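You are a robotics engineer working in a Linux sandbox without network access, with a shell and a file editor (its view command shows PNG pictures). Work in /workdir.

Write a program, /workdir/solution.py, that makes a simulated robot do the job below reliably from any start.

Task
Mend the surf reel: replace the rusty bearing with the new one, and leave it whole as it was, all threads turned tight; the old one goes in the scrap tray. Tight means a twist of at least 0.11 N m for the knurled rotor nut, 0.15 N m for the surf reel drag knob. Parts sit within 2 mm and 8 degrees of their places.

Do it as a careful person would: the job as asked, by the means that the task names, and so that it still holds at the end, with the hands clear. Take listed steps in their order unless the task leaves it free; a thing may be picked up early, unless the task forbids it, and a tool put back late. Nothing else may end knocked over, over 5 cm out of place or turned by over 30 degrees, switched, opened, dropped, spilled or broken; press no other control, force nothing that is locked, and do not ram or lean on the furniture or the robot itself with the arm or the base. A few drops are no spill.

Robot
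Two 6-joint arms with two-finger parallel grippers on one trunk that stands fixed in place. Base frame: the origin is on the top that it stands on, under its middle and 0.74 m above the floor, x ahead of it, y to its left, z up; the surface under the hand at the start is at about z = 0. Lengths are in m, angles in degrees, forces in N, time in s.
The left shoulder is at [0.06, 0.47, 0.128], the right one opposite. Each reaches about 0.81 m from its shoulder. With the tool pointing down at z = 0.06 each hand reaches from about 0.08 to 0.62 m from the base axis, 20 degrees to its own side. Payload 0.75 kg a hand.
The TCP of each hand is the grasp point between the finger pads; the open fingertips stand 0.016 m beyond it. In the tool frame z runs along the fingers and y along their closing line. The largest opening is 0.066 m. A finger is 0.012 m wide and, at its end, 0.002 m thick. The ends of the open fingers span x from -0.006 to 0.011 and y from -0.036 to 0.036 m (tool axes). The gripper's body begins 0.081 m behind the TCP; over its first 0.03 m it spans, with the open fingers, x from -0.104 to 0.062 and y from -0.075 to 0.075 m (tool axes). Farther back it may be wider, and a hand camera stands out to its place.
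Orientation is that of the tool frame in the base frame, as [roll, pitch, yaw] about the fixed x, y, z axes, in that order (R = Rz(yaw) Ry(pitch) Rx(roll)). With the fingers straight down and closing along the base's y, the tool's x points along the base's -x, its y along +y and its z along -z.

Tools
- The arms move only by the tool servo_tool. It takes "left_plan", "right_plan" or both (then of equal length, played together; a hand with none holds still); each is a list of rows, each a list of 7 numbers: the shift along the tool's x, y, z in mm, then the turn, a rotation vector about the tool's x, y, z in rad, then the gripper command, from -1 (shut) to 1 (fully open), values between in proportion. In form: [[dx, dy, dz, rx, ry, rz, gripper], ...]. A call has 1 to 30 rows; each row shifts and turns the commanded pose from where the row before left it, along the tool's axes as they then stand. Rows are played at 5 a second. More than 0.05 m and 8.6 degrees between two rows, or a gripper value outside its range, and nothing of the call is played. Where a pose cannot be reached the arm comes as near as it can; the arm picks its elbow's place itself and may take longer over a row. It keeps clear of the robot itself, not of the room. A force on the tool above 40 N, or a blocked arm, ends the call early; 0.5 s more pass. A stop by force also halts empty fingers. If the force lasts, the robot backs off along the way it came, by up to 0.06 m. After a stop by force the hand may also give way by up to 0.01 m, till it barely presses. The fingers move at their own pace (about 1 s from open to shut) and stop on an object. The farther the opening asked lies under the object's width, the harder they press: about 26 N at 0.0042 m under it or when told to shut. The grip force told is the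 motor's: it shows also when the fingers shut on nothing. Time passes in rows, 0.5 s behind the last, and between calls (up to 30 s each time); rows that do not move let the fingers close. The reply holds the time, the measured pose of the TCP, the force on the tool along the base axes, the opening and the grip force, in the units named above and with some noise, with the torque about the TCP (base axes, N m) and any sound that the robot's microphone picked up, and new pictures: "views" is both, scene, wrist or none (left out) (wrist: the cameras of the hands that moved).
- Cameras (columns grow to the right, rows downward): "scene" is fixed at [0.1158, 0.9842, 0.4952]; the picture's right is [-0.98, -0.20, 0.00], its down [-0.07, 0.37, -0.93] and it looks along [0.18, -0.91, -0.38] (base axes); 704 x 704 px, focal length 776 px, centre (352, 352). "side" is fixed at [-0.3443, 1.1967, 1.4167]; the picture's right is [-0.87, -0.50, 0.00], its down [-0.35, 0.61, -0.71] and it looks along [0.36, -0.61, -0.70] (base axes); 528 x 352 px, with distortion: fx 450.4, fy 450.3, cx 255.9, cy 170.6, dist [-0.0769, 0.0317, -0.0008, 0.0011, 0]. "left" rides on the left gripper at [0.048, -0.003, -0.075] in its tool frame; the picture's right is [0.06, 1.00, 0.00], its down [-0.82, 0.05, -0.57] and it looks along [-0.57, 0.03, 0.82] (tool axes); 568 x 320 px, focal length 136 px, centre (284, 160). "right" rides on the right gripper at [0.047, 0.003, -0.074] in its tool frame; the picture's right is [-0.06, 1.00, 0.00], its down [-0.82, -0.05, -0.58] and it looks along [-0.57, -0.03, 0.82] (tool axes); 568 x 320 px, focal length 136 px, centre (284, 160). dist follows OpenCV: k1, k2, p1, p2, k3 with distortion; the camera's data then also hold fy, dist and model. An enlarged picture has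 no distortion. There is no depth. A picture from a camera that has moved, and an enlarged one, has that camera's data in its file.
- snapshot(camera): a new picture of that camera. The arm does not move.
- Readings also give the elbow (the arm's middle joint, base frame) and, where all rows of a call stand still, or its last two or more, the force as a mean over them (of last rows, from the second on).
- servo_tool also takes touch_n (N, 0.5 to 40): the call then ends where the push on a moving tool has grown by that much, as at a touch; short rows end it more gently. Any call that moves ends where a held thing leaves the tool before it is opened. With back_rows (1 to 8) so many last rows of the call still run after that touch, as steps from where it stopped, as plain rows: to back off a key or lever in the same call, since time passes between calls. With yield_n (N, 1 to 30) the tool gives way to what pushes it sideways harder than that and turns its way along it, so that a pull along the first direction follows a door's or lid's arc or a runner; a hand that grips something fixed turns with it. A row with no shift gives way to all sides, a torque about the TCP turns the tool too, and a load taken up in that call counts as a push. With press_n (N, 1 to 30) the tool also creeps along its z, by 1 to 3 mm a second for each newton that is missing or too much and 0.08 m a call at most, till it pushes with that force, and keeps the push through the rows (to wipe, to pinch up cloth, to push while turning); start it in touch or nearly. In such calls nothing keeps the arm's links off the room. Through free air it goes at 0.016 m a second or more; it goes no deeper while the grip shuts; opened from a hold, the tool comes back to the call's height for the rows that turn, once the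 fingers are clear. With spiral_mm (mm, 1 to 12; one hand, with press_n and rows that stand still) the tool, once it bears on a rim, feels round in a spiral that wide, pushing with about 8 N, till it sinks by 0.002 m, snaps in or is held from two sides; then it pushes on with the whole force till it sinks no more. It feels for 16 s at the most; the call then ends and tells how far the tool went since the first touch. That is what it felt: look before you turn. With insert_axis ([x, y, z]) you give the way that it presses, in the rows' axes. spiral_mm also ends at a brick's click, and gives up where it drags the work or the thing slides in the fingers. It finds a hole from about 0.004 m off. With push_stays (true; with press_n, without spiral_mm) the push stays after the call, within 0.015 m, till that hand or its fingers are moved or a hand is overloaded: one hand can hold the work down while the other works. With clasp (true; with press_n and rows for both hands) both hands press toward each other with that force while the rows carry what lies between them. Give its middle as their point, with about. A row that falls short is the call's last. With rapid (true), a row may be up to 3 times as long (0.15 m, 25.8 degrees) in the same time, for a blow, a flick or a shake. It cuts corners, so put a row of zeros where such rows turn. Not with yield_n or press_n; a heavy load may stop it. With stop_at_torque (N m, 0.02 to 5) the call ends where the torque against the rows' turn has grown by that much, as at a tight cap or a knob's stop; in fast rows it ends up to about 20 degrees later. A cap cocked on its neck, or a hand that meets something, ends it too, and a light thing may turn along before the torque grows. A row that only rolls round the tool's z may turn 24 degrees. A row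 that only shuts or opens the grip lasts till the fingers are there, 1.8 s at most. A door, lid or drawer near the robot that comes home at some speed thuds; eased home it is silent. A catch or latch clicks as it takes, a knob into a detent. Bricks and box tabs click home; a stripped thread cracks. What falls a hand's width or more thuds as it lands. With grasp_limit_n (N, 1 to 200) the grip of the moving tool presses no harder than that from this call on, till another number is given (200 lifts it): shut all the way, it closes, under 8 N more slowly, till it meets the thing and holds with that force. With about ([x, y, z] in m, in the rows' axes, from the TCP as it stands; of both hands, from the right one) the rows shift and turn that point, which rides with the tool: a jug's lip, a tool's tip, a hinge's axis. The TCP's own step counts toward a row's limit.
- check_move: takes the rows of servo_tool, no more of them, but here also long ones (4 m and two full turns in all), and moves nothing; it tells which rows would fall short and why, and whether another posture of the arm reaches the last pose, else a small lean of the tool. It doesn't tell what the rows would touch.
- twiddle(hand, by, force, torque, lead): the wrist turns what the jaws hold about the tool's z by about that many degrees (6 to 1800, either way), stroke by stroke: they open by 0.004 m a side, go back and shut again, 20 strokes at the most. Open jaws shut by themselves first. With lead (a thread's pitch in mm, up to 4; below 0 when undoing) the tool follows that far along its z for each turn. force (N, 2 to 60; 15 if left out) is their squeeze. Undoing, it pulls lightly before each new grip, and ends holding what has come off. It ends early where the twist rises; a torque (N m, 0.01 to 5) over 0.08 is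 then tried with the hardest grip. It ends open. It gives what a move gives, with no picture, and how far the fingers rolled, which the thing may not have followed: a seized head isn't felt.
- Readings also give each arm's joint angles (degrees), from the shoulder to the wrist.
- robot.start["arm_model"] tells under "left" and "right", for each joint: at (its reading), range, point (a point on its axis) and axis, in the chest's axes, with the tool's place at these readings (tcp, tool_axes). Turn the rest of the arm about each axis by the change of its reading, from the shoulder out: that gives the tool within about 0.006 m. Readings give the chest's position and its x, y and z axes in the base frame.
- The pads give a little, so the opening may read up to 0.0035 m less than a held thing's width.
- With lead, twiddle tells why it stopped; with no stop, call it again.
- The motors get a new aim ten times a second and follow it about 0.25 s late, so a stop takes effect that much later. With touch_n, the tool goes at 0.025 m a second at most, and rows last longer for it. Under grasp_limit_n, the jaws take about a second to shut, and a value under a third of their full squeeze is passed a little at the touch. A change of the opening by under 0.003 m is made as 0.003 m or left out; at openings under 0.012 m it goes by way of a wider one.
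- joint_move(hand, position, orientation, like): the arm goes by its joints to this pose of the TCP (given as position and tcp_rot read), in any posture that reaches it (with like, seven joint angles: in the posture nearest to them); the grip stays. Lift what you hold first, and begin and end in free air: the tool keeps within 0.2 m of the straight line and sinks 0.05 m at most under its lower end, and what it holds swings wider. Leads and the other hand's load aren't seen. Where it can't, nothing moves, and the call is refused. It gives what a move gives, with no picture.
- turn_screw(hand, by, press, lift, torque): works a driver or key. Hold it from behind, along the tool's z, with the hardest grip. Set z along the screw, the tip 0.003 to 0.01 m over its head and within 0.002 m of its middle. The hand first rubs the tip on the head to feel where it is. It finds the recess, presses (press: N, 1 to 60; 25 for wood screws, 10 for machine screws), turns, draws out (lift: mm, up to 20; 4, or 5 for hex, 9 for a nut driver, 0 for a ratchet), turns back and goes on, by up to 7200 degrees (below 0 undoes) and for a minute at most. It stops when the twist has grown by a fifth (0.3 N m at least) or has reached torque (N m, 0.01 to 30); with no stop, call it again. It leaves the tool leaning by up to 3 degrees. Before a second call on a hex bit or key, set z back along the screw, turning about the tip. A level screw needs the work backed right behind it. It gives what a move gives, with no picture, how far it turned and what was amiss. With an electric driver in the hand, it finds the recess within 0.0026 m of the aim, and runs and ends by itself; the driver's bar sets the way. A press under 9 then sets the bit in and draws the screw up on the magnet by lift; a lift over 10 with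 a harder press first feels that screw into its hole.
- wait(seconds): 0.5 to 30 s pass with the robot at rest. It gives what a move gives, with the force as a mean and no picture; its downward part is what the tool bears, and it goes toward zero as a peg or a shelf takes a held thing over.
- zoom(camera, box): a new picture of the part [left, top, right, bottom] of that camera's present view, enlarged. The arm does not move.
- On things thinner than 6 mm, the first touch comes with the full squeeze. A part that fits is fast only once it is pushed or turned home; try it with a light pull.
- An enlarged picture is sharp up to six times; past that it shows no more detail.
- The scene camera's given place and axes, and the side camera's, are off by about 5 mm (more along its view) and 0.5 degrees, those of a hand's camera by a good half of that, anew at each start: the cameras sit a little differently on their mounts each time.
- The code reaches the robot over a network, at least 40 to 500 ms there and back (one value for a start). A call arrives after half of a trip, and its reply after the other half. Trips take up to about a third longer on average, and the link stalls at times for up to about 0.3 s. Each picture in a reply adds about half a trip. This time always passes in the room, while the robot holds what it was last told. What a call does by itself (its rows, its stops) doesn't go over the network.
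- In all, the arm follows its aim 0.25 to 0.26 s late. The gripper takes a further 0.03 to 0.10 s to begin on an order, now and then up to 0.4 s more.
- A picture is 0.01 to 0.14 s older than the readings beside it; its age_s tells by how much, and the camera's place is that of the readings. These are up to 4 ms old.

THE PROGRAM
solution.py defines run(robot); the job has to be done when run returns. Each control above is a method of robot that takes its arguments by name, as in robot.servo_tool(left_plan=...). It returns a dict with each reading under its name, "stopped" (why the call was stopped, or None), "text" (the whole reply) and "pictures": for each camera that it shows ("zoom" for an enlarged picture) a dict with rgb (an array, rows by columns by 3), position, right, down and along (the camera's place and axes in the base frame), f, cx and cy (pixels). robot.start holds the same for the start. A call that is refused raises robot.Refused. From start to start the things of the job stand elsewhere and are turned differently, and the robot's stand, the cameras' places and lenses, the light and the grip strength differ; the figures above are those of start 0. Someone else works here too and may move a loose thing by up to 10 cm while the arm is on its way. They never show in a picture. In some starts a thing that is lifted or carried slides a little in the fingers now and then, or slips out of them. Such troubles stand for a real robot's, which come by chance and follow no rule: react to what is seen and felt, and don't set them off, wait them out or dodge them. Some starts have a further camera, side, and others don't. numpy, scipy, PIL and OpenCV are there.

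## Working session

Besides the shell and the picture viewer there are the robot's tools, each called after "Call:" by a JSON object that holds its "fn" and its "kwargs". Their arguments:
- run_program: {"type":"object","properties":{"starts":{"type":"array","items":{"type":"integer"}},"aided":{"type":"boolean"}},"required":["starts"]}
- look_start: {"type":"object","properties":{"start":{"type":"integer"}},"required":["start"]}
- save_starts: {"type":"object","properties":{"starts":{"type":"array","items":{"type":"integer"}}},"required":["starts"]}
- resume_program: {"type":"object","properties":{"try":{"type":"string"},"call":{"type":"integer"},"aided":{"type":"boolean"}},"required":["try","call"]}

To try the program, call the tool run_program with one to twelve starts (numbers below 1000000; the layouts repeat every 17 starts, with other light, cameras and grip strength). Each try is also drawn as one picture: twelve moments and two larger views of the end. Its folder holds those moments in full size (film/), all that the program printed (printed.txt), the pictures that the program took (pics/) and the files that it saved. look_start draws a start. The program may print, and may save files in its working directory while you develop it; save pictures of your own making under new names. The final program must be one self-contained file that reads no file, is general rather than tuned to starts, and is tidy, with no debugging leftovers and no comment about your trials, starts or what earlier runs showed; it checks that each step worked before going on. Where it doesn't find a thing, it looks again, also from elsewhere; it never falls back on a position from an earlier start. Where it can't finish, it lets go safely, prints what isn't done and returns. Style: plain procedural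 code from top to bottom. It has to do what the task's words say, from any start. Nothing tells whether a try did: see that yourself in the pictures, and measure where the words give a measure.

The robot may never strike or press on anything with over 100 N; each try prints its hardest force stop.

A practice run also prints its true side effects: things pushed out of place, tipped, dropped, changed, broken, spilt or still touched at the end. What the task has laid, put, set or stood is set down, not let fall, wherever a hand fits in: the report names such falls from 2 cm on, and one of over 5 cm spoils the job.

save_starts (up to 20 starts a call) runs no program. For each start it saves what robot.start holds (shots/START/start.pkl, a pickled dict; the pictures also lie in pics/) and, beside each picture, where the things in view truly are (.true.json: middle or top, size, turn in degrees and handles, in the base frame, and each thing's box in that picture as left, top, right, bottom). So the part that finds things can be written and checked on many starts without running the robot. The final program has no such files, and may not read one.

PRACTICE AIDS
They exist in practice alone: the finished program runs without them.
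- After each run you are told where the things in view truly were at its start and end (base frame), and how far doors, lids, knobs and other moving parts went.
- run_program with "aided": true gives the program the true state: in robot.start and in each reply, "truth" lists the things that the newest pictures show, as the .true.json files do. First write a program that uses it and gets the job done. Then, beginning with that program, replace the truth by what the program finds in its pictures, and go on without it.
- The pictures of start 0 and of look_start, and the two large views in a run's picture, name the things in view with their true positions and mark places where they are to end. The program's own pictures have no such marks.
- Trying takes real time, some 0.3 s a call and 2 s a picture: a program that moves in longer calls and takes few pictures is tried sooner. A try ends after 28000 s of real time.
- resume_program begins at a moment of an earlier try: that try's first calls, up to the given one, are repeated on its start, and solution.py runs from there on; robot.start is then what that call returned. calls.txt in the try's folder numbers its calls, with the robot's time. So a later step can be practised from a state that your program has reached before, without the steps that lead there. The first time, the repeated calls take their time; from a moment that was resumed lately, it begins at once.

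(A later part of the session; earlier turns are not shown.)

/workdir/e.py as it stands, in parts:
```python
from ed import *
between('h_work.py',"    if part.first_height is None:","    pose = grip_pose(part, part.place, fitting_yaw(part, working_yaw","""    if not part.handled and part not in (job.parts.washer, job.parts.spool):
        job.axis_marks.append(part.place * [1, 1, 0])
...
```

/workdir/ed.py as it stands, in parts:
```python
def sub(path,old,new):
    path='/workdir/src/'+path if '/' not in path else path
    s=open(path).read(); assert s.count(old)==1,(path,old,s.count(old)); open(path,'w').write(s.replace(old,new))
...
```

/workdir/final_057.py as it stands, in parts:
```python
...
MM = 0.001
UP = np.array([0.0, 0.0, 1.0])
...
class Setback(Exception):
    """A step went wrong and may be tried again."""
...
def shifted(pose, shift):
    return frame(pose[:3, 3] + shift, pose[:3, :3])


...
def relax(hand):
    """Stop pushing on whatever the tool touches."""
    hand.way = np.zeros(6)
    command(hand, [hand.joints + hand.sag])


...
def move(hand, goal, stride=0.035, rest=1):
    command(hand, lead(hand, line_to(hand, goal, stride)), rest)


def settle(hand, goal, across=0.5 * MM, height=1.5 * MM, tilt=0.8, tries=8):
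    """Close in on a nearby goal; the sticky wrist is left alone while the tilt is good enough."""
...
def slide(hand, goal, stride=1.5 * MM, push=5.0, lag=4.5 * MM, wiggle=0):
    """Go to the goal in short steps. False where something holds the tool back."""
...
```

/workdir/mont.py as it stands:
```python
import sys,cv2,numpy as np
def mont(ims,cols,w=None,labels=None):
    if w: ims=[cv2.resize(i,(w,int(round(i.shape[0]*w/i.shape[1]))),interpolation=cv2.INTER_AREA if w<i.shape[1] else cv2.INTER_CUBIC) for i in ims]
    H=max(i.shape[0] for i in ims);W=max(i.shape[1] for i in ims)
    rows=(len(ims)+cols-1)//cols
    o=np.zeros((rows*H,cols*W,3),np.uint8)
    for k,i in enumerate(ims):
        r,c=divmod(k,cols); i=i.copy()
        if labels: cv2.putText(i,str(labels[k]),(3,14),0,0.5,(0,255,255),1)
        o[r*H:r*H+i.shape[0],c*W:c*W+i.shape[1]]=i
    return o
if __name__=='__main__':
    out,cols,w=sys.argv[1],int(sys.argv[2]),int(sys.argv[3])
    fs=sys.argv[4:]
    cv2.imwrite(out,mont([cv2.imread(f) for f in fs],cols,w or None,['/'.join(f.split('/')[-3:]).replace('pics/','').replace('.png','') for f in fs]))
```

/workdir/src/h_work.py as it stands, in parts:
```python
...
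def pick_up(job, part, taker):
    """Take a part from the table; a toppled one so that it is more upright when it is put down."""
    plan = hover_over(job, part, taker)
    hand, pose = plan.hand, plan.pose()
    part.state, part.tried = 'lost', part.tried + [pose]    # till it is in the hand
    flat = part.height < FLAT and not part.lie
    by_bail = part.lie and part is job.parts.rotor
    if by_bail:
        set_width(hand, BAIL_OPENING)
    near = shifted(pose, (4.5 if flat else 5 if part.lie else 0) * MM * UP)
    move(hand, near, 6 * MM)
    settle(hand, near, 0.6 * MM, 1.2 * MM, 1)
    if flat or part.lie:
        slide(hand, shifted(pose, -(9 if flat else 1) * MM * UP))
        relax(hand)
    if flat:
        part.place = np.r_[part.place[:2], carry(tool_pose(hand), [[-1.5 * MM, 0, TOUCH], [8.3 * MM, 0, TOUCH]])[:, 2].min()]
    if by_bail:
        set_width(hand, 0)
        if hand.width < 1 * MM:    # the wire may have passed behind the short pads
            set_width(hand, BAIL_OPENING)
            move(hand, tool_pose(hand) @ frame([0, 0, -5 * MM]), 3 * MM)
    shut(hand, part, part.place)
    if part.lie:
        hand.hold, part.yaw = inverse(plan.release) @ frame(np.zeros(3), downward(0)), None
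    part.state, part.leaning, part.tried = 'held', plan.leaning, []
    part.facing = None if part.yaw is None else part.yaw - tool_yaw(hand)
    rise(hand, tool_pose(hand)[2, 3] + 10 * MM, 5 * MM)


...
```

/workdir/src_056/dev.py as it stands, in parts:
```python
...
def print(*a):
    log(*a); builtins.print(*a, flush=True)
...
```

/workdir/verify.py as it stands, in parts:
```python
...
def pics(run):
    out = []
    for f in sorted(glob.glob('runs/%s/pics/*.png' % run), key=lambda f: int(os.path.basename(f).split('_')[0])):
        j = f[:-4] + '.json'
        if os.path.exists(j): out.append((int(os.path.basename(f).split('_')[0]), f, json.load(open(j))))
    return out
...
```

View /workdir/v.png

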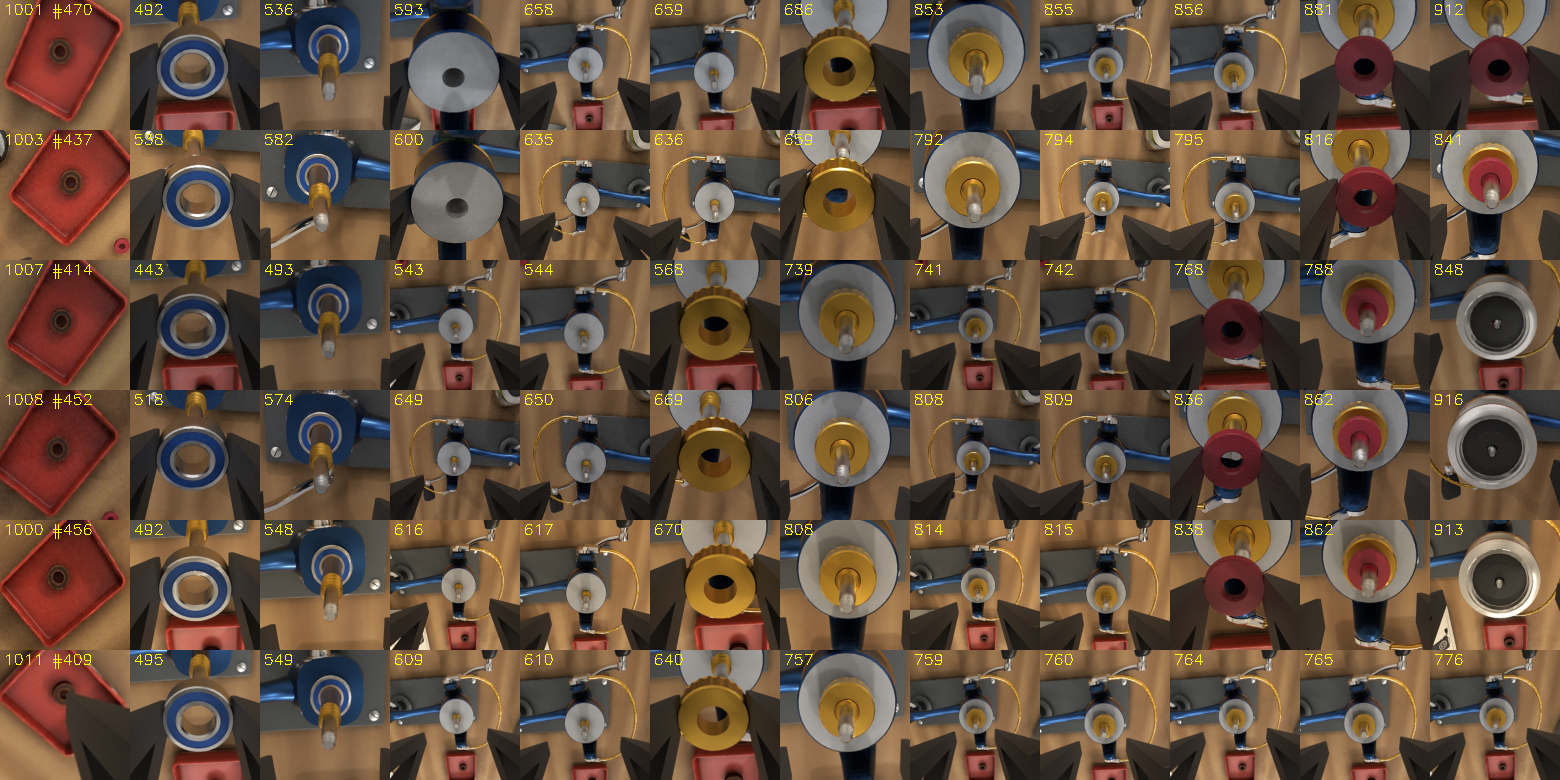

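Call:
{"fn": "run_program", "kwargs": {"starts": [1012,1013,1014,1015,1016,1017,1018,1019,1020,1021,1022,1023]}}

```text
start 1012: the program ran to its end; ended at 1769 s after 1117 calls; force stops 0; side effects: none; picture: runs/058_start1012/film.png
truly, at the start (base frame, m): new bearing middle [0.3, -0.123, 0.005], turned 138.0 degrees; reel rotor middle [0.275, 0.02, 0.114], turned -90.0 degrees; surf reel spool middle [0.29, 0.02, 0.141], turned -90.0 degrees; surf reel drag knob middle [0.29, 0.02, 0.169], turned -90.0 degrees; scrap top [0.29, 0.21, 0.004], turned -90.0 degrees; scrap tray middle [0.29, 0.21, 0.012], turned -90.0 degrees; leaflet middle [0.61, 0.223, 0.133], turned -86.0 degrees
truly, at the end (base frame, m): new bearing middle [0.29, 0.02, 0.086], turned 120.0 degrees; reel rotor middle [0.276, 0.019, 0.114], turned -88.0 degrees; surf reel spool middle [0.29, 0.02, 0.141], turned 168.0 degrees; surf reel drag knob middle [0.29, 0.02, 0.169], turned -162.0 degrees; rusty bearing middle [0.29, 0.209, 0.009], turned 178.0 degrees; scrap top [0.291, 0.209, 0.004], turned -90.0 degrees; scrap tray middle [0.291, 0.209, 0.012], turned -90.0 degrees; leaflet middle [0.61, 0.223, 0.133], turned -86.0 degrees
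Trying again: stopped in row 10 (left hand): the held thing left the tool; the commanded pose is now the measured one
Trying again: the fingers did not close on the drag knob
The reel is mended.

start 1013: the program ran to its end; ended at 1375 s after 985 calls; force stops 0; side effects: none; picture: runs/058_start1013/film.png
truly, at the start (base frame, m): new bearing middle [0.177, -0.246, 0.005], turned 150.0 degrees; reel rotor middle [0.175, -0.08, 0.114], turned -90.0 degrees; surf reel spool middle [0.19, -0.08, 0.141], turned -90.0 degrees; surf reel drag knob middle [0.19, -0.08, 0.169], turned -90.0 degrees; scrap top [0.19, 0.11, 0.004], turned -90.0 degrees; leaflet middle [0.38, 0.29, 0.133], turned -100.0 degrees; yellow ferrule cap middle [0.245, 0.66, 0.009], turned 90.0 degrees; winding check middle [0.145, 0.66, 0.005], turned -90.0 degrees; tapered fore grip middle [0.275, 0.73, 0.017], turned -90.0 degrees; red lock nut middle [0.145, 0.73, 0.007], turned 90.0 degrees; reel seat middle [0.275, 0.8, 0.037], turned -90.0 degrees
truly, at the end (base frame, m): reel rotor middle [0.176, -0.08, 0.114], turned -90.0 degrees; surf reel spool middle [0.19, -0.081, 0.141], turned 162.0 degrees; surf reel drag knob middle [0.19, -0.08, 0.169], turned 19.0 degrees; rusty bearing middle [0.186, 0.106, 0.009], turned -5.0 degrees; scrap top [0.19, 0.109, 0.004], turned -90.0 degrees; leaflet middle [0.38, 0.29, 0.133], turned -100.0 degrees; yellow ferrule cap middle [0.245, 0.66, 0.009], turned 90.0 degrees; winding check middle [0.145, 0.66, 0.005], turned -90.0 degrees; tapered fore grip middle [0.275, 0.73, 0.017], turned -90.0 degrees
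The reel is mended.

start 1014: the program ran to its end; ended at 1413 s after 1062 calls; force stops 0; side effects: none; picture: runs/058_start1014/film.png
truly, at the start (base frame, m): new bearing middle [0.225, -0.113, 0.005], turned 90.0 degrees; reel rotor middle [0.275, -0.03, 0.114], turned -90.0 degrees; surf reel spool middle [0.29, -0.03, 0.141], turned -90.0 degrees; surf reel drag knob middle [0.29, -0.03, 0.169], turned -90.0 degrees; scrap top [0.29, 0.16, 0.004], turned -90.0 degrees; scrap tray middle [0.29, 0.16, 0.012], turned -90.0 degrees; leaflet middle [0.458, 0.364, 0.133], turned -92.0 degrees
truly, at the end (base frame, m): new bearing middle [0.29, -0.03, 0.086], turned 14.0 degrees; reel rotor middle [0.275, -0.029, 0.114], turned -91.0 degrees; surf reel spool middle [0.29, -0.03, 0.141], turned 121.0 degrees; surf reel drag knob middle [0.29, -0.03, 0.169], turned 112.0 degrees; rusty bearing middle [0.297, 0.162, 0.009], turned -178.0 degrees; scrap top [0.29, 0.159, 0.004], turned -90.0 degrees; leaflet middle [0.458, 0.364, 0.133], turned -92.0 degrees; yellow ferrule cap middle [0.345, 0.71, 0.009], turned 90.0 degrees; scrap tray middle [0.29, 0.159, 0.012], turned -90.0 degrees; winding check middle [0.245, 0.71, 0.005], turned -90.0 degrees
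Trying again: the spool is not where it was
The reel is mended.

start 1015: the program ran to its end; ended at 1279 s after 1024 calls; force stops 0; side effects: none; picture: runs/058_start1015/film.png
truly, at the start (base frame, m): new bearing middle [0.192, -0.004, 0.005], turned 3.0 degrees; reel rotor middle [0.225, -0.08, 0.114], turned -90.0 degrees; surf reel spool middle [0.24, -0.08, 0.141], turned -90.0 degrees; surf reel drag knob middle [0.24, -0.08, 0.169], turned -90.0 degrees; scrap top [0.24, 0.11, 0.004], turned -90.0 degrees; scrap tray middle [0.24, 0.11, 0.012], turned -90.0 degrees; leaflet middle [0.496, 0.272, 0.133], turned -100.0 degrees
truly, at the end (base frame, m): new bearing middle [0.24, -0.08, 0.086], turned 1.0 degrees; reel rotor middle [0.226, -0.08, 0.114], turned -90.0 degrees; surf reel spool middle [0.24, -0.08, 0.141], turned 117.0 degrees; surf reel drag knob middle [0.24, -0.08, 0.169], turned 47.0 degrees; rusty bearing middle [0.238, 0.108, 0.009], turned 17.0 degrees; scrap top [0.24, 0.11, 0.004], turned -90.0 degrees; leaflet middle [0.496, 0.272, 0.133], turned -100.0 degrees; yellow ferrule cap middle [0.295, 0.66, 0.009], turned 90.0 degrees; winding check middle [0.195, 0.66, 0.005], turned -90.0 degrees; tapered fore grip middle [0.325, 0.73, 0.017], turned -90.0 degrees
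The reel is mended.

start 1016: the program ran to its end; ended at 1595 s after 1127 calls; force stops 1, the hardest at 65 N; side effects: none; picture: runs/058_start1016/film.png
truly, at the start (base frame, m): new bearing middle [0.235, 0.0, 0.005], turned -27.0 degrees; reel rotor middle [0.225, -0.08, 0.114], turned -90.0 degrees; surf reel spool middle [0.24, -0.08, 0.141], turned -90.0 degrees; surf reel drag knob middle [0.24, -0.08, 0.169], turned -90.0 degrees; scrap top [0.24, 0.11, 0.004], turned -90.0 degrees; yellow ferrule cap middle [0.295, 0.66, 0.009], turned 90.0 degrees; leaflet middle [0.492, 0.064, 0.133], turned -83.0 degrees; winding check middle [0.195, 0.66, 0.005], turned -90.0 degrees; scrap tray middle [0.24, 0.11, 0.012], turned -90.0 degrees; tapered fore grip middle [0.325, 0.73, 0.017], turned -90.0 degrees; red lock nut middle [0.195, 0.73, 0.007], turned 90.0 degrees; reel seat middle [0.325, 0.8, 0.037], turned -90.0 degrees
truly, at the end (base frame, m): new bearing middle [0.24, -0.08, 0.086], turned -25.0 degrees; reel rotor middle [0.225, -0.081, 0.114], turned -88.0 degrees; surf reel spool middle [0.24, -0.081, 0.141], turned 168.0 degrees; surf reel drag knob middle [0.24, -0.08, 0.169], turned 114.0 degrees; rusty bearing middle [0.244, 0.108, 0.009], turned 14.0 degrees; scrap top [0.24, 0.111, 0.004], turned -90.0 degrees; yellow ferrule cap middle [0.295, 0.66, 0.009], turned 90.0 degrees; winding check middle [0.195, 0.66, 0.005], turned -90.0 degrees; tapered fore grip middle [0.325, 0.73, 0.017], turned -90.0 degrees
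Trying again: stopped in row 4 (right hand): the held thing left the tool; the commanded pose is now the measured one
Trying again: stopped in row 12 (right hand): the force on the tool passed its limit at 65 N (the readings are from after the stop); the commanded pose is now the measured one
The reel is mended.

start 1017: the program ran to its end; ended at 1432 s after 1115 calls; force stops 0; side effects: none; picture: runs/058_start1017/film.png
truly, at the start (base frame, m): new bearing middle [0.11, -0.193, 0.005], turned 26.0 degrees; reel rotor middle [0.175, 0.02, 0.114], turned -90.0 degrees; surf reel spool middle [0.19, 0.02, 0.141], turned -90.0 degrees; surf reel drag knob middle [0.19, 0.02, 0.169], turned -90.0 degrees; scrap top [0.19, 0.21, 0.004], turned -90.0 degrees; leaflet middle [0.402, 0.313, 0.133], turned -93.0 degrees; scrap tray middle [0.19, 0.21, 0.012], turned -90.0 degrees
truly, at the end (base frame, m): new bearing middle [0.19, 0.02, 0.086], turned 82.0 degrees; reel rotor middle [0.175, 0.02, 0.114], turned -90.0 degrees; surf reel spool middle [0.19, 0.019, 0.141], turned 163.0 degrees; surf reel drag knob middle [0.19, 0.02, 0.169], turned 100.0 degrees; rusty bearing middle [0.186, 0.211, 0.009], turned 171.0 degrees; scrap top [0.19, 0.21, 0.004], turned -90.0 degrees; leaflet middle [0.402, 0.313, 0.133], turned -93.0 degrees; scrap tray middle [0.19, 0.21, 0.012], turned -90.0 degrees
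Trying again: the new bearing is not where it was
The reel is mended.

start 1018: the program ran to its end; ended at 1531 s after 1161 calls; force stops 0; side effects: none; picture: runs/058_start1018/film.png
truly, at the start (base frame, m): new bearing middle [0.196, -0.172, 0.005], turned -51.0 degrees; reel rotor middle [0.175, 0.02, 0.114], turned -90.0 degrees; surf reel spool middle [0.19, 0.02, 0.141], turned -90.0 degrees; surf reel drag knob middle [0.19, 0.02, 0.169], turned -90.0 degrees; scrap top [0.19, 0.21, 0.004], turned -90.0 degrees; scrap tray middle [0.19, 0.21, 0.012], turned -90.0 degrees; leaflet middle [0.414, 0.419, 0.133], turned -107.0 degrees
truly, at the end (base frame, m): new bearing middle [0.19, 0.02, 0.086], turned -37.0 degrees; reel rotor middle [0.176, 0.02, 0.114], turned -90.0 degrees; surf reel spool middle [0.19, 0.02, 0.141], turned 167.0 degrees; surf reel drag knob middle [0.19, 0.02, 0.169], turned 95.0 degrees; rusty bearing middle [0.185, 0.211, 0.009], turned 16.0 degrees; scrap top [0.19, 0.211, 0.004], turned -90.0 degrees; leaflet middle [0.414, 0.419, 0.133], turned -107.0 degrees; scrap tray middle [0.19, 0.211, 0.012], turned -90.0 degrees
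Trying again: the rusty bearing is stuck
Trying again: the drag knob has slid in the fingers
The reel is mended.

start 1019: the program ran to its end; ended at 1374 s after 1031 calls; force stops 0; side effects: none; picture: runs/058_start1019/film.png
truly, at the start (base frame, m): new bearing middle [0.122, -0.27, 0.005], turned 77.0 degrees; reel rotor middle [0.175, -0.03, 0.114], turned -90.0 degrees; surf reel spool middle [0.19, -0.03, 0.141], turned -90.0 degrees; surf reel drag knob middle [0.19, -0.03, 0.169], turned -90.0 degrees; scrap top [0.19, 0.16, 0.004], turned -90.0 degrees; leaflet middle [0.439, 0.343, 0.133], turned -92.0 degrees; yellow ferrule cap middle [0.245, 0.71, 0.009], turned 90.0 degrees; tapered fore grip middle [0.275, 0.78, 0.017], turned -90.0 degrees
truly, at the end (base frame, m): new bearing middle [0.19, -0.029, 0.086], turned 86.0 degrees; reel rotor middle [0.175, -0.029, 0.114], turned -91.0 degrees; surf reel spool middle [0.191, -0.029, 0.141], turned 172.0 degrees; surf reel drag knob middle [0.19, -0.03, 0.169], turned 98.0 degrees; rusty bearing middle [0.201, 0.158, 0.009], turned 94.0 degrees; scrap top [0.19, 0.162, 0.004], turned -90.0 degrees; leaflet middle [0.439, 0.343, 0.133], turned -92.0 degrees; yellow ferrule cap middle [0.245, 0.71, 0.009], turned 90.0 degrees
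Trying again: stopped in row 7 (right hand): the held thing left the tool; the commanded pose is now the measured one
The reel is mended.

start 1020: the program ran to its end; ended at 1550 s after 1044 calls; force stops 0; side effects: none; picture: runs/058_start1020/film.png
truly, at the start (base frame, m): new bearing middle [0.229, -0.115, 0.005], turned 141.0 degrees; reel rotor middle [0.225, 0.02, 0.114], turned -90.0 degrees; surf reel spool middle [0.24, 0.02, 0.141], turned -90.0 degrees; surf reel drag knob middle [0.24, 0.02, 0.169], turned -90.0 degrees; scrap top [0.24, 0.21, 0.004], turned -90.0 degrees; scrap tray middle [0.24, 0.21, 0.012], turned -90.0 degrees; leaflet middle [0.529, 0.33, 0.133], turned -96.0 degrees
truly, at the end (base frame, m): new bearing middle [0.24, 0.02, 0.086], turned 97.0 degrees; reel rotor middle [0.225, 0.02, 0.114], turned -91.0 degrees; surf reel spool middle [0.239, 0.02, 0.141], turned 165.0 degrees; surf reel drag knob middle [0.24, 0.02, 0.169], turned -69.0 degrees; rusty bearing middle [0.241, 0.207, 0.009], turned -177.0 degrees; scrap top [0.24, 0.209, 0.004], turned -90.0 degrees; leaflet middle [0.529, 0.33, 0.133], turned -96.0 degrees; scrap tray middle [0.24, 0.209, 0.012], turned -90.0 degrees
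The reel is mended.

start 1021: the program ran to its end; ended at 1335 s after 1016 calls; force stops 0; side effects: none; picture: runs/058_start1021/film.png
truly, at the start (base frame, m): new bearing middle [0.482, -0.169, 0.005], turned 61.0 degrees; reel rotor middle [0.275, -0.18, 0.114], turned -90.0 degrees; surf reel spool middle [0.29, -0.18, 0.141], turned -90.0 degrees; surf reel drag knob middle [0.29, -0.18, 0.169], turned -90.0 degrees; scrap top [0.29, 0.01, 0.004], turned -90.0 degrees; yellow ferrule cap middle [0.345, 0.56, 0.009], turned 90.0 degrees; winding check middle [0.245, 0.56, 0.005], turned -90.0 degrees; tapered fore grip middle [0.375, 0.63, 0.017], turned -90.0 degrees; red lock nut middle [0.245, 0.63, 0.007], turned 90.0 degrees; reel seat middle [0.375, 0.7, 0.037], turned -90.0 degrees; scrap tray middle [0.29, 0.01, 0.012], turned -90.0 degrees
truly, at the end (base frame, m): new bearing middle [0.29, -0.18, 0.086], turned 154.0 degrees; reel rotor middle [0.276, -0.18, 0.114], turned -91.0 degrees; surf reel spool middle [0.29, -0.18, 0.141], turned 168.0 degrees; surf reel drag knob middle [0.29, -0.18, 0.169], turned 68.0 degrees; rusty bearing middle [0.289, 0.01, 0.009], turned -2.0 degrees; scrap top [0.29, 0.01, 0.004], turned -90.0 degrees; yellow ferrule cap middle [0.345, 0.56, 0.009], turned 90.0 degrees; winding check middle [0.245, 0.56, 0.005], turned -90.0 degrees; tapered fore grip middle [0.375, 0.63, 0.017], turned -90.0 degrees; red lock nut middle [0.245, 0.63, 0.007], turned 90.0 degrees; reel seat middle [0.375, 0.7, 0.037], turned -90.0 degrees
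The reel is mended.

start 1022: the program ran to its end; ended at 1659 s after 1141 calls; force stops 0; side effects: none; picture: runs/058_start1022/film.png
truly, at the start (base frame, m): new bearing middle [0.253, -0.124, 0.005], turned 154.0 degrees; reel rotor middle [0.225, 0.02, 0.114], turned -90.0 degrees; surf reel spool middle [0.24, 0.02, 0.141], turned -90.0 degrees; surf reel drag knob middle [0.24, 0.02, 0.169], turned -90.0 degrees; scrap top [0.24, 0.21, 0.004], turned -90.0 degrees; scrap tray middle [0.24, 0.21, 0.012], turned -90.0 degrees; leaflet middle [0.496, 0.337, 0.133], turned -93.0 degrees
truly, at the end (base frame, m): new bearing middle [0.24, 0.02, 0.086], turned 78.0 degrees; reel rotor middle [0.225, 0.02, 0.114], turned -89.0 degrees; surf reel spool middle [0.24, 0.021, 0.141], turned 169.0 degrees; surf reel drag knob middle [0.24, 0.02, 0.169], turned 116.0 degrees; rusty bearing middle [0.24, 0.208, 0.009], turned -176.0 degrees; scrap top [0.24, 0.21, 0.004], turned -90.0 degrees; leaflet middle [0.496, 0.337, 0.133], turned -93.0 degrees; scrap tray middle [0.24, 0.21, 0.012], turned -90.0 degrees
The reel is mended.

start 1023: the program ran to its end; ended at 1679 s after 1063 calls; force stops 0; side effects: none; picture: runs/058_start1023/film.png
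truly, at the start (base frame, m): new bearing middle [0.354, -0.172, 0.005], turned 168.0 degrees; reel rotor middle [0.275, -0.08, 0.114], turned -90.0 degrees; surf reel spool middle [0.29, -0.08, 0.141], turned -90.0 degrees; surf reel drag knob middle [0.29, -0.08, 0.169], turned -90.0 degrees; scrap top [0.29, 0.11, 0.004], turned -90.0 degrees; yellow ferrule cap middle [0.345, 0.66, 0.009], turned 90.0 degrees; winding check middle [0.245, 0.66, 0.005], turned -90.0 degrees; tapered fore grip middle [0.375, 0.73, 0.017], turned -90.0 degrees; red lock nut middle [0.245, 0.73, 0.007], turned 90.0 degrees; scrap tray middle [0.29, 0.11, 0.012], turned -90.0 degrees
truly, at the end (base frame, m): new bearing middle [0.29, -0.08, 0.086], turned -22.0 degrees; reel rotor middle [0.275, -0.08, 0.114], turned -88.0 degrees; surf reel spool middle [0.289, -0.08, 0.141], turned 164.0 degrees; surf reel drag knob middle [0.29, -0.08, 0.169], turned 92.0 degrees; rusty bearing middle [0.284, 0.115, 0.009], turned -95.0 degrees; scrap top [0.29, 0.111, 0.004], turned -90.0 degrees; yellow ferrule cap middle [0.345, 0.66, 0.009], turned 90.0 degrees; winding check middle [0.245, 0.66, 0.005], turned -90.0 degrees; tapered fore grip middle [0.375, 0.73, 0.017], turned -90.0 degrees; red lock nut middle [0.245, 0.73, 0.007], turned 90.0 degrees
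Trying again: stopped in row 3 (right hand): the held thing left the tool; the commanded pose is now the measured one
Trying again: stopped in row 6 (right hand): the held thing left the tool; the commanded pose is now the measured one
The reel is mended.
```

```bash
cd /workdir; grep -v "servo_tool$" runs/058_start1016/calls.txt | grep -v "zoom$\|snapshot$" | cut -c1-220 | head -20; cat runs/058_start1016/printed.txt | cut -c1-200; python3 - <<'E'
from verify import *
for n,f,c in pics('058_start1016'):
    print(n, os.path.basename(f)[:-4].split('_')[1][0], np.round(c['position'],2).tolist(), round(c['f']), end=' | ')
E
```

```text
Trying again: stopped in row 4 (right hand): the held thing left the tool; the commanded pose is now the measured one
Trying again: stopped in row 12 (right hand): the force on the tool passed its limit at 65 N (the readings are from after the stop); the commanded pose is now the measured one
The reel is mended.
0 s [-0.17, -0.52, 0.56] 926 | 0 l [0.25, 0.47, 0.4] 136 | 0 r [0.21, -0.12, 0.4] 136 | 0 s [-0.61, 1.05, 1.25] 450 | 8 z [0.25, -0.37, 0.42] 469 | 11 r [0.23, -0.12, 0.41] 136 | 15 z [0.34, -0.07, 0.34] 242 | 21 z [0.23, -0.12, 0.28] 421 | 24 z [0.23, -0.12, 0.28] 417 | 29 z [0.23, -0.12, 0.28] 333 | 32 r [0.28, -0.05, 0.32] 136 | 33 z [0.28, -0.05, 0.32] 780 | 35 r [0.28, -0.09, 0.32] 136 | 38 r [0.25, -0.12, 0.32] 136 | 40 r [0.22, -0.12, 0.32] 136 | 43 r [0.19, -0.09, 0.32] 136 | 45 r [0.2, -0.05, 0.32] 136 | 48 r [0.23, -0.03, 0.32] 136 | 53 z [0.23, -0.12, 0.28] 596 | 136 z [0.27, -0.28, 0.32] 289 | 138 r [0.3, -0.2, 0.32] 136 | 141 r [0.27, -0.28, 0.32] 136 | 143 r [0.36, -0.26, 0.32] 136 | 149 z [0.23, -0.12, 0.28] 414 | 179 z [0.15, -0.26, 0.16] 376 | 185 z [0.23, -0.12, 0.28] 766 | 209 z [0.22, -0.33, 0.12] 808 | 215 z [0.23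, -0.12, 0.28] 287 | 216 z [0.23, -0.12, 0.28] 333 | 219 z [0.23, -0.12, 0.28] 824 | 302 z [0.46, -0.3, 0.12] 624 | 309 z [0.23, -0.12, 0.28] 293 | 310 z [0.23, -0.12, 0.28] 337 | 332 z [0.28, -0.48, 0.18] 264 | 333 z [0.28, -0.48, 0.18] 300 | 339 z [0.23, -0.12, 0.28] 745 | 369 z [0.21, -0.04, 0.32] 386 | 371 z [0.24, 0.03, 0.32] 373 | 384 z [0.26, 0.11, 0.13] 538 | 388 z [0.21, -0.04, 0.32] 382 | 397 z [0.23, -0.01, 0.13] 524 | 429 z [0.43, -0.34, 0.14] 590 | 437 z [0.43, -0.37, 0.12] 520 | 454 z [0.23, -0.13, 0.26] 716 | 495 z [0.23, -0.12, 0.28] 740 | 502 z [0.28, -0.48, 0.18] 249 | 503 z [0.28, -0.48, 0.18] 292 | 509 z [0.24, -0.46, 0.32] 287 | 515 z [0.26, -0.47, 0.18] 238 | 516 z [0.26, -0.47, 0.18] 306 | 521 z [0.28, -0.39, 0.18] 250 | 522 z [0.28, -0.39, 0.18] 298 | 539 z [0.24, -0.03, 0.3] 432 | 570 z [0.24, -0.03, 0.25] 435 | 587 z [0.24, -0.03, 0.25] 428 | 600 z [0.24, -0.03, 0.25] 436 | 616 z [0.24, -0.03, 0.25] 428 | 634 z [0.24, -0.03, 0.25] 432 | 661 z [0.23, -0.12, 0.28] 291 | 662 z [0.23, -0.12, 0.28] 333 | 669 z [0.46, -0.3, 0.13] 582 | 683 z [0.24, -0.12, 0.27] 672 | 825 z [0.23, -0.12, 0.28] 824 | 828 z [0.23, -0.12, 0.28] 291 | 829 z [0.23, -0.12, 0.28] 333 | 836 z [0.22, -0.32, 0.12] 808 | 849 z [0.23, -0.12, 0.27] 791 | 877 z [0.23, -0.12, 0.28] 766 | 883 z [0.15, -0.26, 0.16] 359 | 892 z [0.23, -0.12, 0.31] 395 | 921 z [0.23, -0.12, 0.28] 416 | 927 z [0.3, -0.29, 0.13] 433 | 944 z [0.24, -0.12, 0.28] 558 | 963 z [0.23, -0.12, 0.27] 558 | 1186 z [0.23, -0.12, 0.28] 596 | 1190 z [0.23, -0.12, 0.28] 331 | 
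```

View /workdir/runs/058_start1016/film.png

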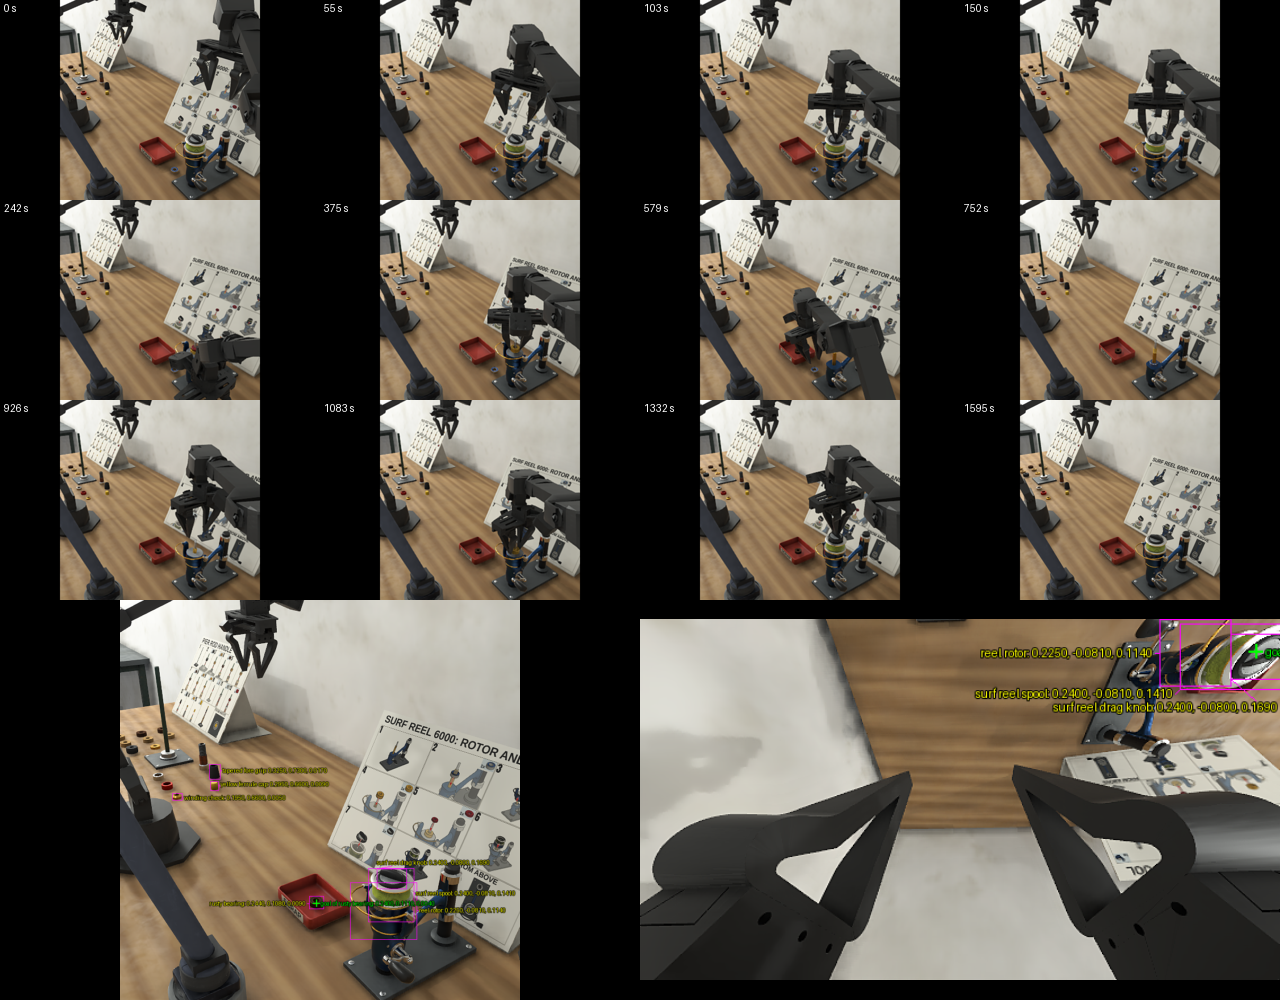

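```bash
cd /workdir && P=runs/058_start1016/pics; python3 mont.py v.png 3 500 $P/332_zoom.png $P/333_zoom.png $P/502_zoom.png $P/503_zoom.png $P/509_zoom.png $P/515_zoom.png $P/516_zoom.png $P/521_zoom.png $P/522_zoom.png; sed -n 498,526p runs/058_start1016/calls.txt | tr '\n' ';'; for n in 332 333 502 503 509 515 521; do cat $P/${n}_zoom.json; echo; done
```

```text
498 803.5 s servo_tool;499 804.6 s servo_tool;500 805.7 s servo_tool;501 806.9 s servo_tool;502 808.0 s servo_tool;503 809.1 s servo_tool;504 810.2 s servo_tool;505 811.4 s servo_tool;506 812.5 s servo_tool;507 813.6 s servo_tool;508 814.8 s servo_tool;509 816.0 s servo_tool;510 817.1 s servo_tool;511 818.5 s servo_tool;512 819.8 s servo_tool;513 821.1 s servo_tool;514 822.4 s servo_tool;515 823.6 s servo_tool;516 824.9 s servo_tool;517 826.0 s servo_tool;518 826.2 s zoom;519 827.5 s servo_tool;520 828.6 s servo_tool;521 829.7 s servo_tool;522 830.9 s servo_tool;523 832.0 s servo_tool;524 833.1 s servo_tool;525 834.2 s servo_tool;526 835.4 s servo_tool;{"position": [0.2772, -0.4776, 0.1785], "right": [-0.999, 0.0301, -0.0344], "down": [0.0057, 0.8294, 0.5585], "along": [0.0454, 0.5578, -0.8288], "f": 263.6, "cx": 276.3, "cy": 280.7, "age_s": 0.033}
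{"position": [0.2773, -0.4776, 0.1786], "right": [-0.999, 0.0301, -0.0347], "down": [0.0056, 0.8294, 0.5585], "along": [0.0456, 0.5578, -0.8287], "f": 300.3, "cx": 279.6, "cy": 275.6, "age_s": 0.021}
{"position": [0.2791, -0.4755, 0.1778], "right": [-0.9998, 0.0138, -0.0122], "down": [0.0047, 0.8325, 0.554], "along": [0.0179, 0.5539, -0.8325], "f": 249.2, "cx": 279.4, "cy": 277.8, "age_s": 0.036}
{"position": [0.2791, -0.4755, 0.1778], "right": [-0.9998, 0.0138, -0.0124], "down": [0.0046, 0.8325, 0.554], "along": [0.018, 0.5539, -0.8325], "f": 292.4, "cx": 285.1, "cy": 276.8, "age_s": 0.031}
{"position": [0.2443, -0.4598, 0.318], "right": [-0.6132, 0.7889, -0.042], "down": [0.6243, 0.5165, 0.5861], "along": [0.484, 0.3332, -0.8091], "f": 287.2, "cx": 276.6, "cy": 336.8, "age_s": 0.031}
{"position": [0.2552, -0.4696, 0.1781], "right": [-0.8426, 0.5374, -0.0348], "down": [0.4258, 0.7044, 0.568], "along": [0.3298, 0.4637, -0.8223], "f": 238.4, "cx": 277.9, "cy": 276.2, "age_s": 0.027}
{"position": [0.282, -0.3853, 0.1769], "right": [0.9994, -0.0196, 0.0292], "down": [-0.0331, -0.8025, 0.5957], "along": [0.0118, -0.5963, -0.8027], "f": 250.0, "cx": 269.3, "cy": 288.3, "age_s": 0.03}
```

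View /workdir/v.png

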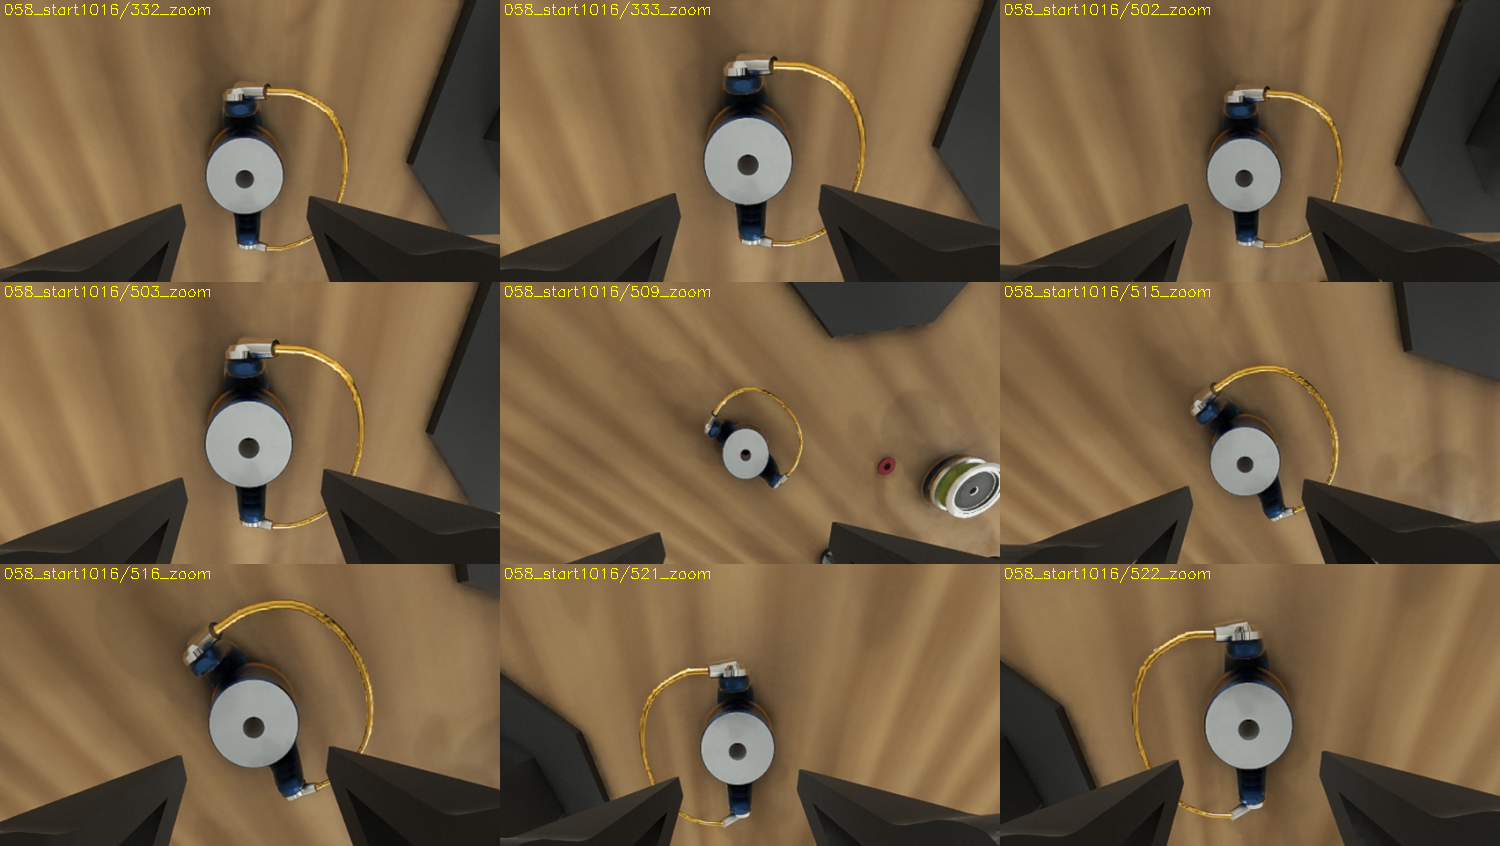

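```bash
cd /workdir && grep -A14 "PICK rotor" runs/056_start132/log.txt | cut -c1-170 | head -50; python3 - <<'E'
import glob,re
for name in ('rotor','spool'):
    rows=[]
    for f in sorted(glob.glob('runs/05[456]_*/log.txt')+glob.glob('runs/048_*/log.txt')):
        L=open(f).read().split('\n')
        for i,l in enumerate(L):
            if l.startswith('PICK '+name+' ') and l.rstrip().endswith('None'):
                blk=[]
                for m in L[i+1:i+60]:
                    if m.startswith(('shut on','PICK','Trying')): break
                    blk.append(m)
                if not m.startswith('shut on'): continue
                s=[k for k,b in enumerate(blk) if 'settled' in b]
                if len(s)<3: continue
                first=blk[s[-2]+1]
                v=re.findall(r'-?\d+\.?\d*',first.split(']')[0].split('[')[1]) if 'step' in first else ['0']*3
                p=re.findall(r'-?\d+\.?\d*',l.split('[')[1].split(']')[0])
                sh=-.47 if 'right' in l else .47
                rows.append((round(((float(p[0])-.06)**2+(float(p[1])-sh)**2)**.5,2),[float(x) for x in v],l.split(']')[1].split()[0]))
    print(name,len(rows)); print(sorted(rows,key=lambda r:-max(map(abs,r[1])))[:12])
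E
```

```text
PICK rotor right [ 0.2502 -0.35   -0.0004] 90 [0. 0.] 0.06003816110194808 None
     step [ 0.01  0.21 -0.65] [ 0.    0.   -0.36] [0.11 0.58 0.28 0.15 0.22 0.12]
settled 1 [1.6 0.6 0.3] [ 0.2 -0.2 -0.3]
measure rotor 40 like 0.99 share 0.96 [ 250.3 -349.9   -0.6] 0.0
bail 61 61 179.0
     step [-0.1   0.13 -0.34] [0.16 0.   0.  ] [0.06 0.58 0.28 0.15 0.22 0.12]
settled 1 [-0.8  0.1 -1. ] [ 0.  -0.1 -1.2]
     step [-0.25  0.82 -0.07] [-0.13  0.   -0.06] [0.07 0.58 0.28 0.15 0.22 0.12]
     step [-0.13 -0.06 -0.07] [ 0.    0.48 -0.  ] [0.07 0.43 0.28 0.15 0.22 0.12]
     step [0.12 0.14 0.2 ] [ 0.37 -0.04  0.  ] [0.04 0.44 0.28 0.15 0.22 0.12]
     step [-0.17  0.    0.02] [-0.2  0.   0. ] [0.06 0.44 0.28 0.15 0.22 0.12]
     step [-0.17 -0.01 -0.08] [ 0.   0.  -0.1] [0.06 0.44 0.29 0.15 0.22 0.12]
     step [ 0.37 -0.03 -0.16] [ 0.01  0.   -0.  ] [0.06 0.44 0.29 0.15 0.22 0.12]
     step [-0.01 -0.01 -0.14] [0. 0. 0.] [0.06 0.44 0.29 0.15 0.22 0.12]
settled 7 [-0.5 -0.3  0.1] [-0.  -0.2  0.1]
--
PICK rotor nut right [ 0.14   -0.2308  0.0001] -90 [0. 0.] 0.01613566520155353 None
settled 0 [-0.3  0.9 -0.5] [ 0.1  0.2 -0.2]
measure rotor nut 45 like 0.88 share 0.88 [ 139.8 -230.3    0.8] 0.0
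     step [ 0.21  0.04 -0.18] [-0.26  0.   -0.26] [0.09 0.49 0.32 0.12 0.22 0.09]
     step [ 0.06 -0.02 -0.26] [0. 0. 0.] [0.09 0.49 0.32 0.12 0.22 0.09]
settled 2 [ 0.3 -0.3  0.3] [-0.   0.2 -0.6]
     step [-0.09  0.73 -0.1 ] [ 0.    0.   -0.15] [0.09 0.49 0.33 0.12 0.22 0.09]
     step [ 0.04 -0.31 -0.02] [-0.    0.08  0.  ] [0.09 0.47 0.33 0.12 0.22 0.09]
     step [ 0.14 -0.    0.13] [ 0.03  0.   -0.05] [0.08 0.47 0.34 0.12 0.22 0.09]
settled 3 [-0.4 -0.  -0.8] [-0.2 -0.   0.2]
   slide z 22.8 behind 0.0 force 0.9 [-0.7 -0.7] [-0.1  0.1]
   slide z 19.0 behind -0.9 force 0.6 [-0.7 -0.6] [-0.2 -0.2]
   slide z 17.0 behind -0.1 force 8.4 [-0.5  0.1] [-0.2 -0.1]
shut on rotor nut t 992.7 p [ 139.1 -230.9   17.1] tilt [-0.1 -0.1] yaw -90.1 F [0.6, 0.3, -0.1] T [0.06, 0.03, -0.02] w 0.0235 32.7  []
measure rotor nut 46 like 0.85 share 0.85 [237.7 -78.  178.4] 1.2
rotor 68
[(0.22, [-0.1, 0.96, -0.11], '90'), (0.23, [0.31, 0.91, -0.16], '-86'), (0.24, [-0.03, 0.82, -0.1], '0'), (0.22, [-0.25, 0.82, -0.07], '90'), (0.23, [-0.23, 0.77, -0.2], '-269'), (0.28, [-0.12, 0.74, 0.08], '-268'), (0.25, [-0.09, 0.73, -0.1], '-90'), (0.23, [-0.28, 0.67, -0.33], '-91'), (0.25, [-0.05, 0.64, -0.34], '-88'), (0.22, [-0.52, 0.54, -0.02], '-269'), (0.23, [-0.07, 0.53, -0.02], '-91'), (0.26, [-0.02, 0.47, -0.1], '-268')]
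spool 48
[(0.32, [0.13, 0.65, -0.49], '-75'), (0.29, [-0.58, 0.51, -0.26], '-75'), (0.25, [-0.56, 0.11, 0.26], '-60'), (0.33, [-0.05, 0.51, -0.31], '-225'), (0.45, [-0.05, 0.19, 0.36], '90'), (0.33, [0.13, 0.35, -0.14], '-225'), (0.35, [-0.13, 0.34, -0.09], '90'), (0.44, [-0.01, -0.32, 0.11], '75'), (0.36, [-0.29, 0.03, -0.19], '-45'), (0.44, [-0.26, 0.14, -0.13], '75'), (0.25, [-0.26, 0.19, 0.1], '90'), (0.43, [0.24, 0.25, -0.04], '60')]
```

```bash
cd /workdir && cp -r src src_058 && python3 - <<'E'
from ed import *
sub('h_work.py', """    near = shifted(pose, (4.5 if flat else 5 if part.lie else 0) * MM * UP)
    move(hand, near, 6 * MM)
    settle(hand, near, 0.6 * MM, 1.2 * MM, 1)
    if flat or part.lie:
        slide(hand, shifted(pose, -(9 if flat else 1) * MM * UP))
        relax(hand)
""", """    near = shifted(pose, (4.5 * MM if flat else 5 * MM if part.lie else part.face[1] + 9 * MM - part.hold) * UP)
    move(hand, near, 6 * MM)
    settle(hand, near, 0.6 * MM, 1.2 * MM, 1)
    if flat or part.lie:
        slide(hand, shifted(pose, -(9 if flat else 1) * MM * UP))
        relax(hand)
    elif slide(hand, pose, 2.5 * MM, 12, 7 * MM):
        settle(hand, pose, 0.6 * MM, 1.2 * MM, 1)
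    else:
        raise Setback('the fingers do not go down beside the ' + part.name)
""")
E
./mk.sh empty.py
```

```text
(no output)
```

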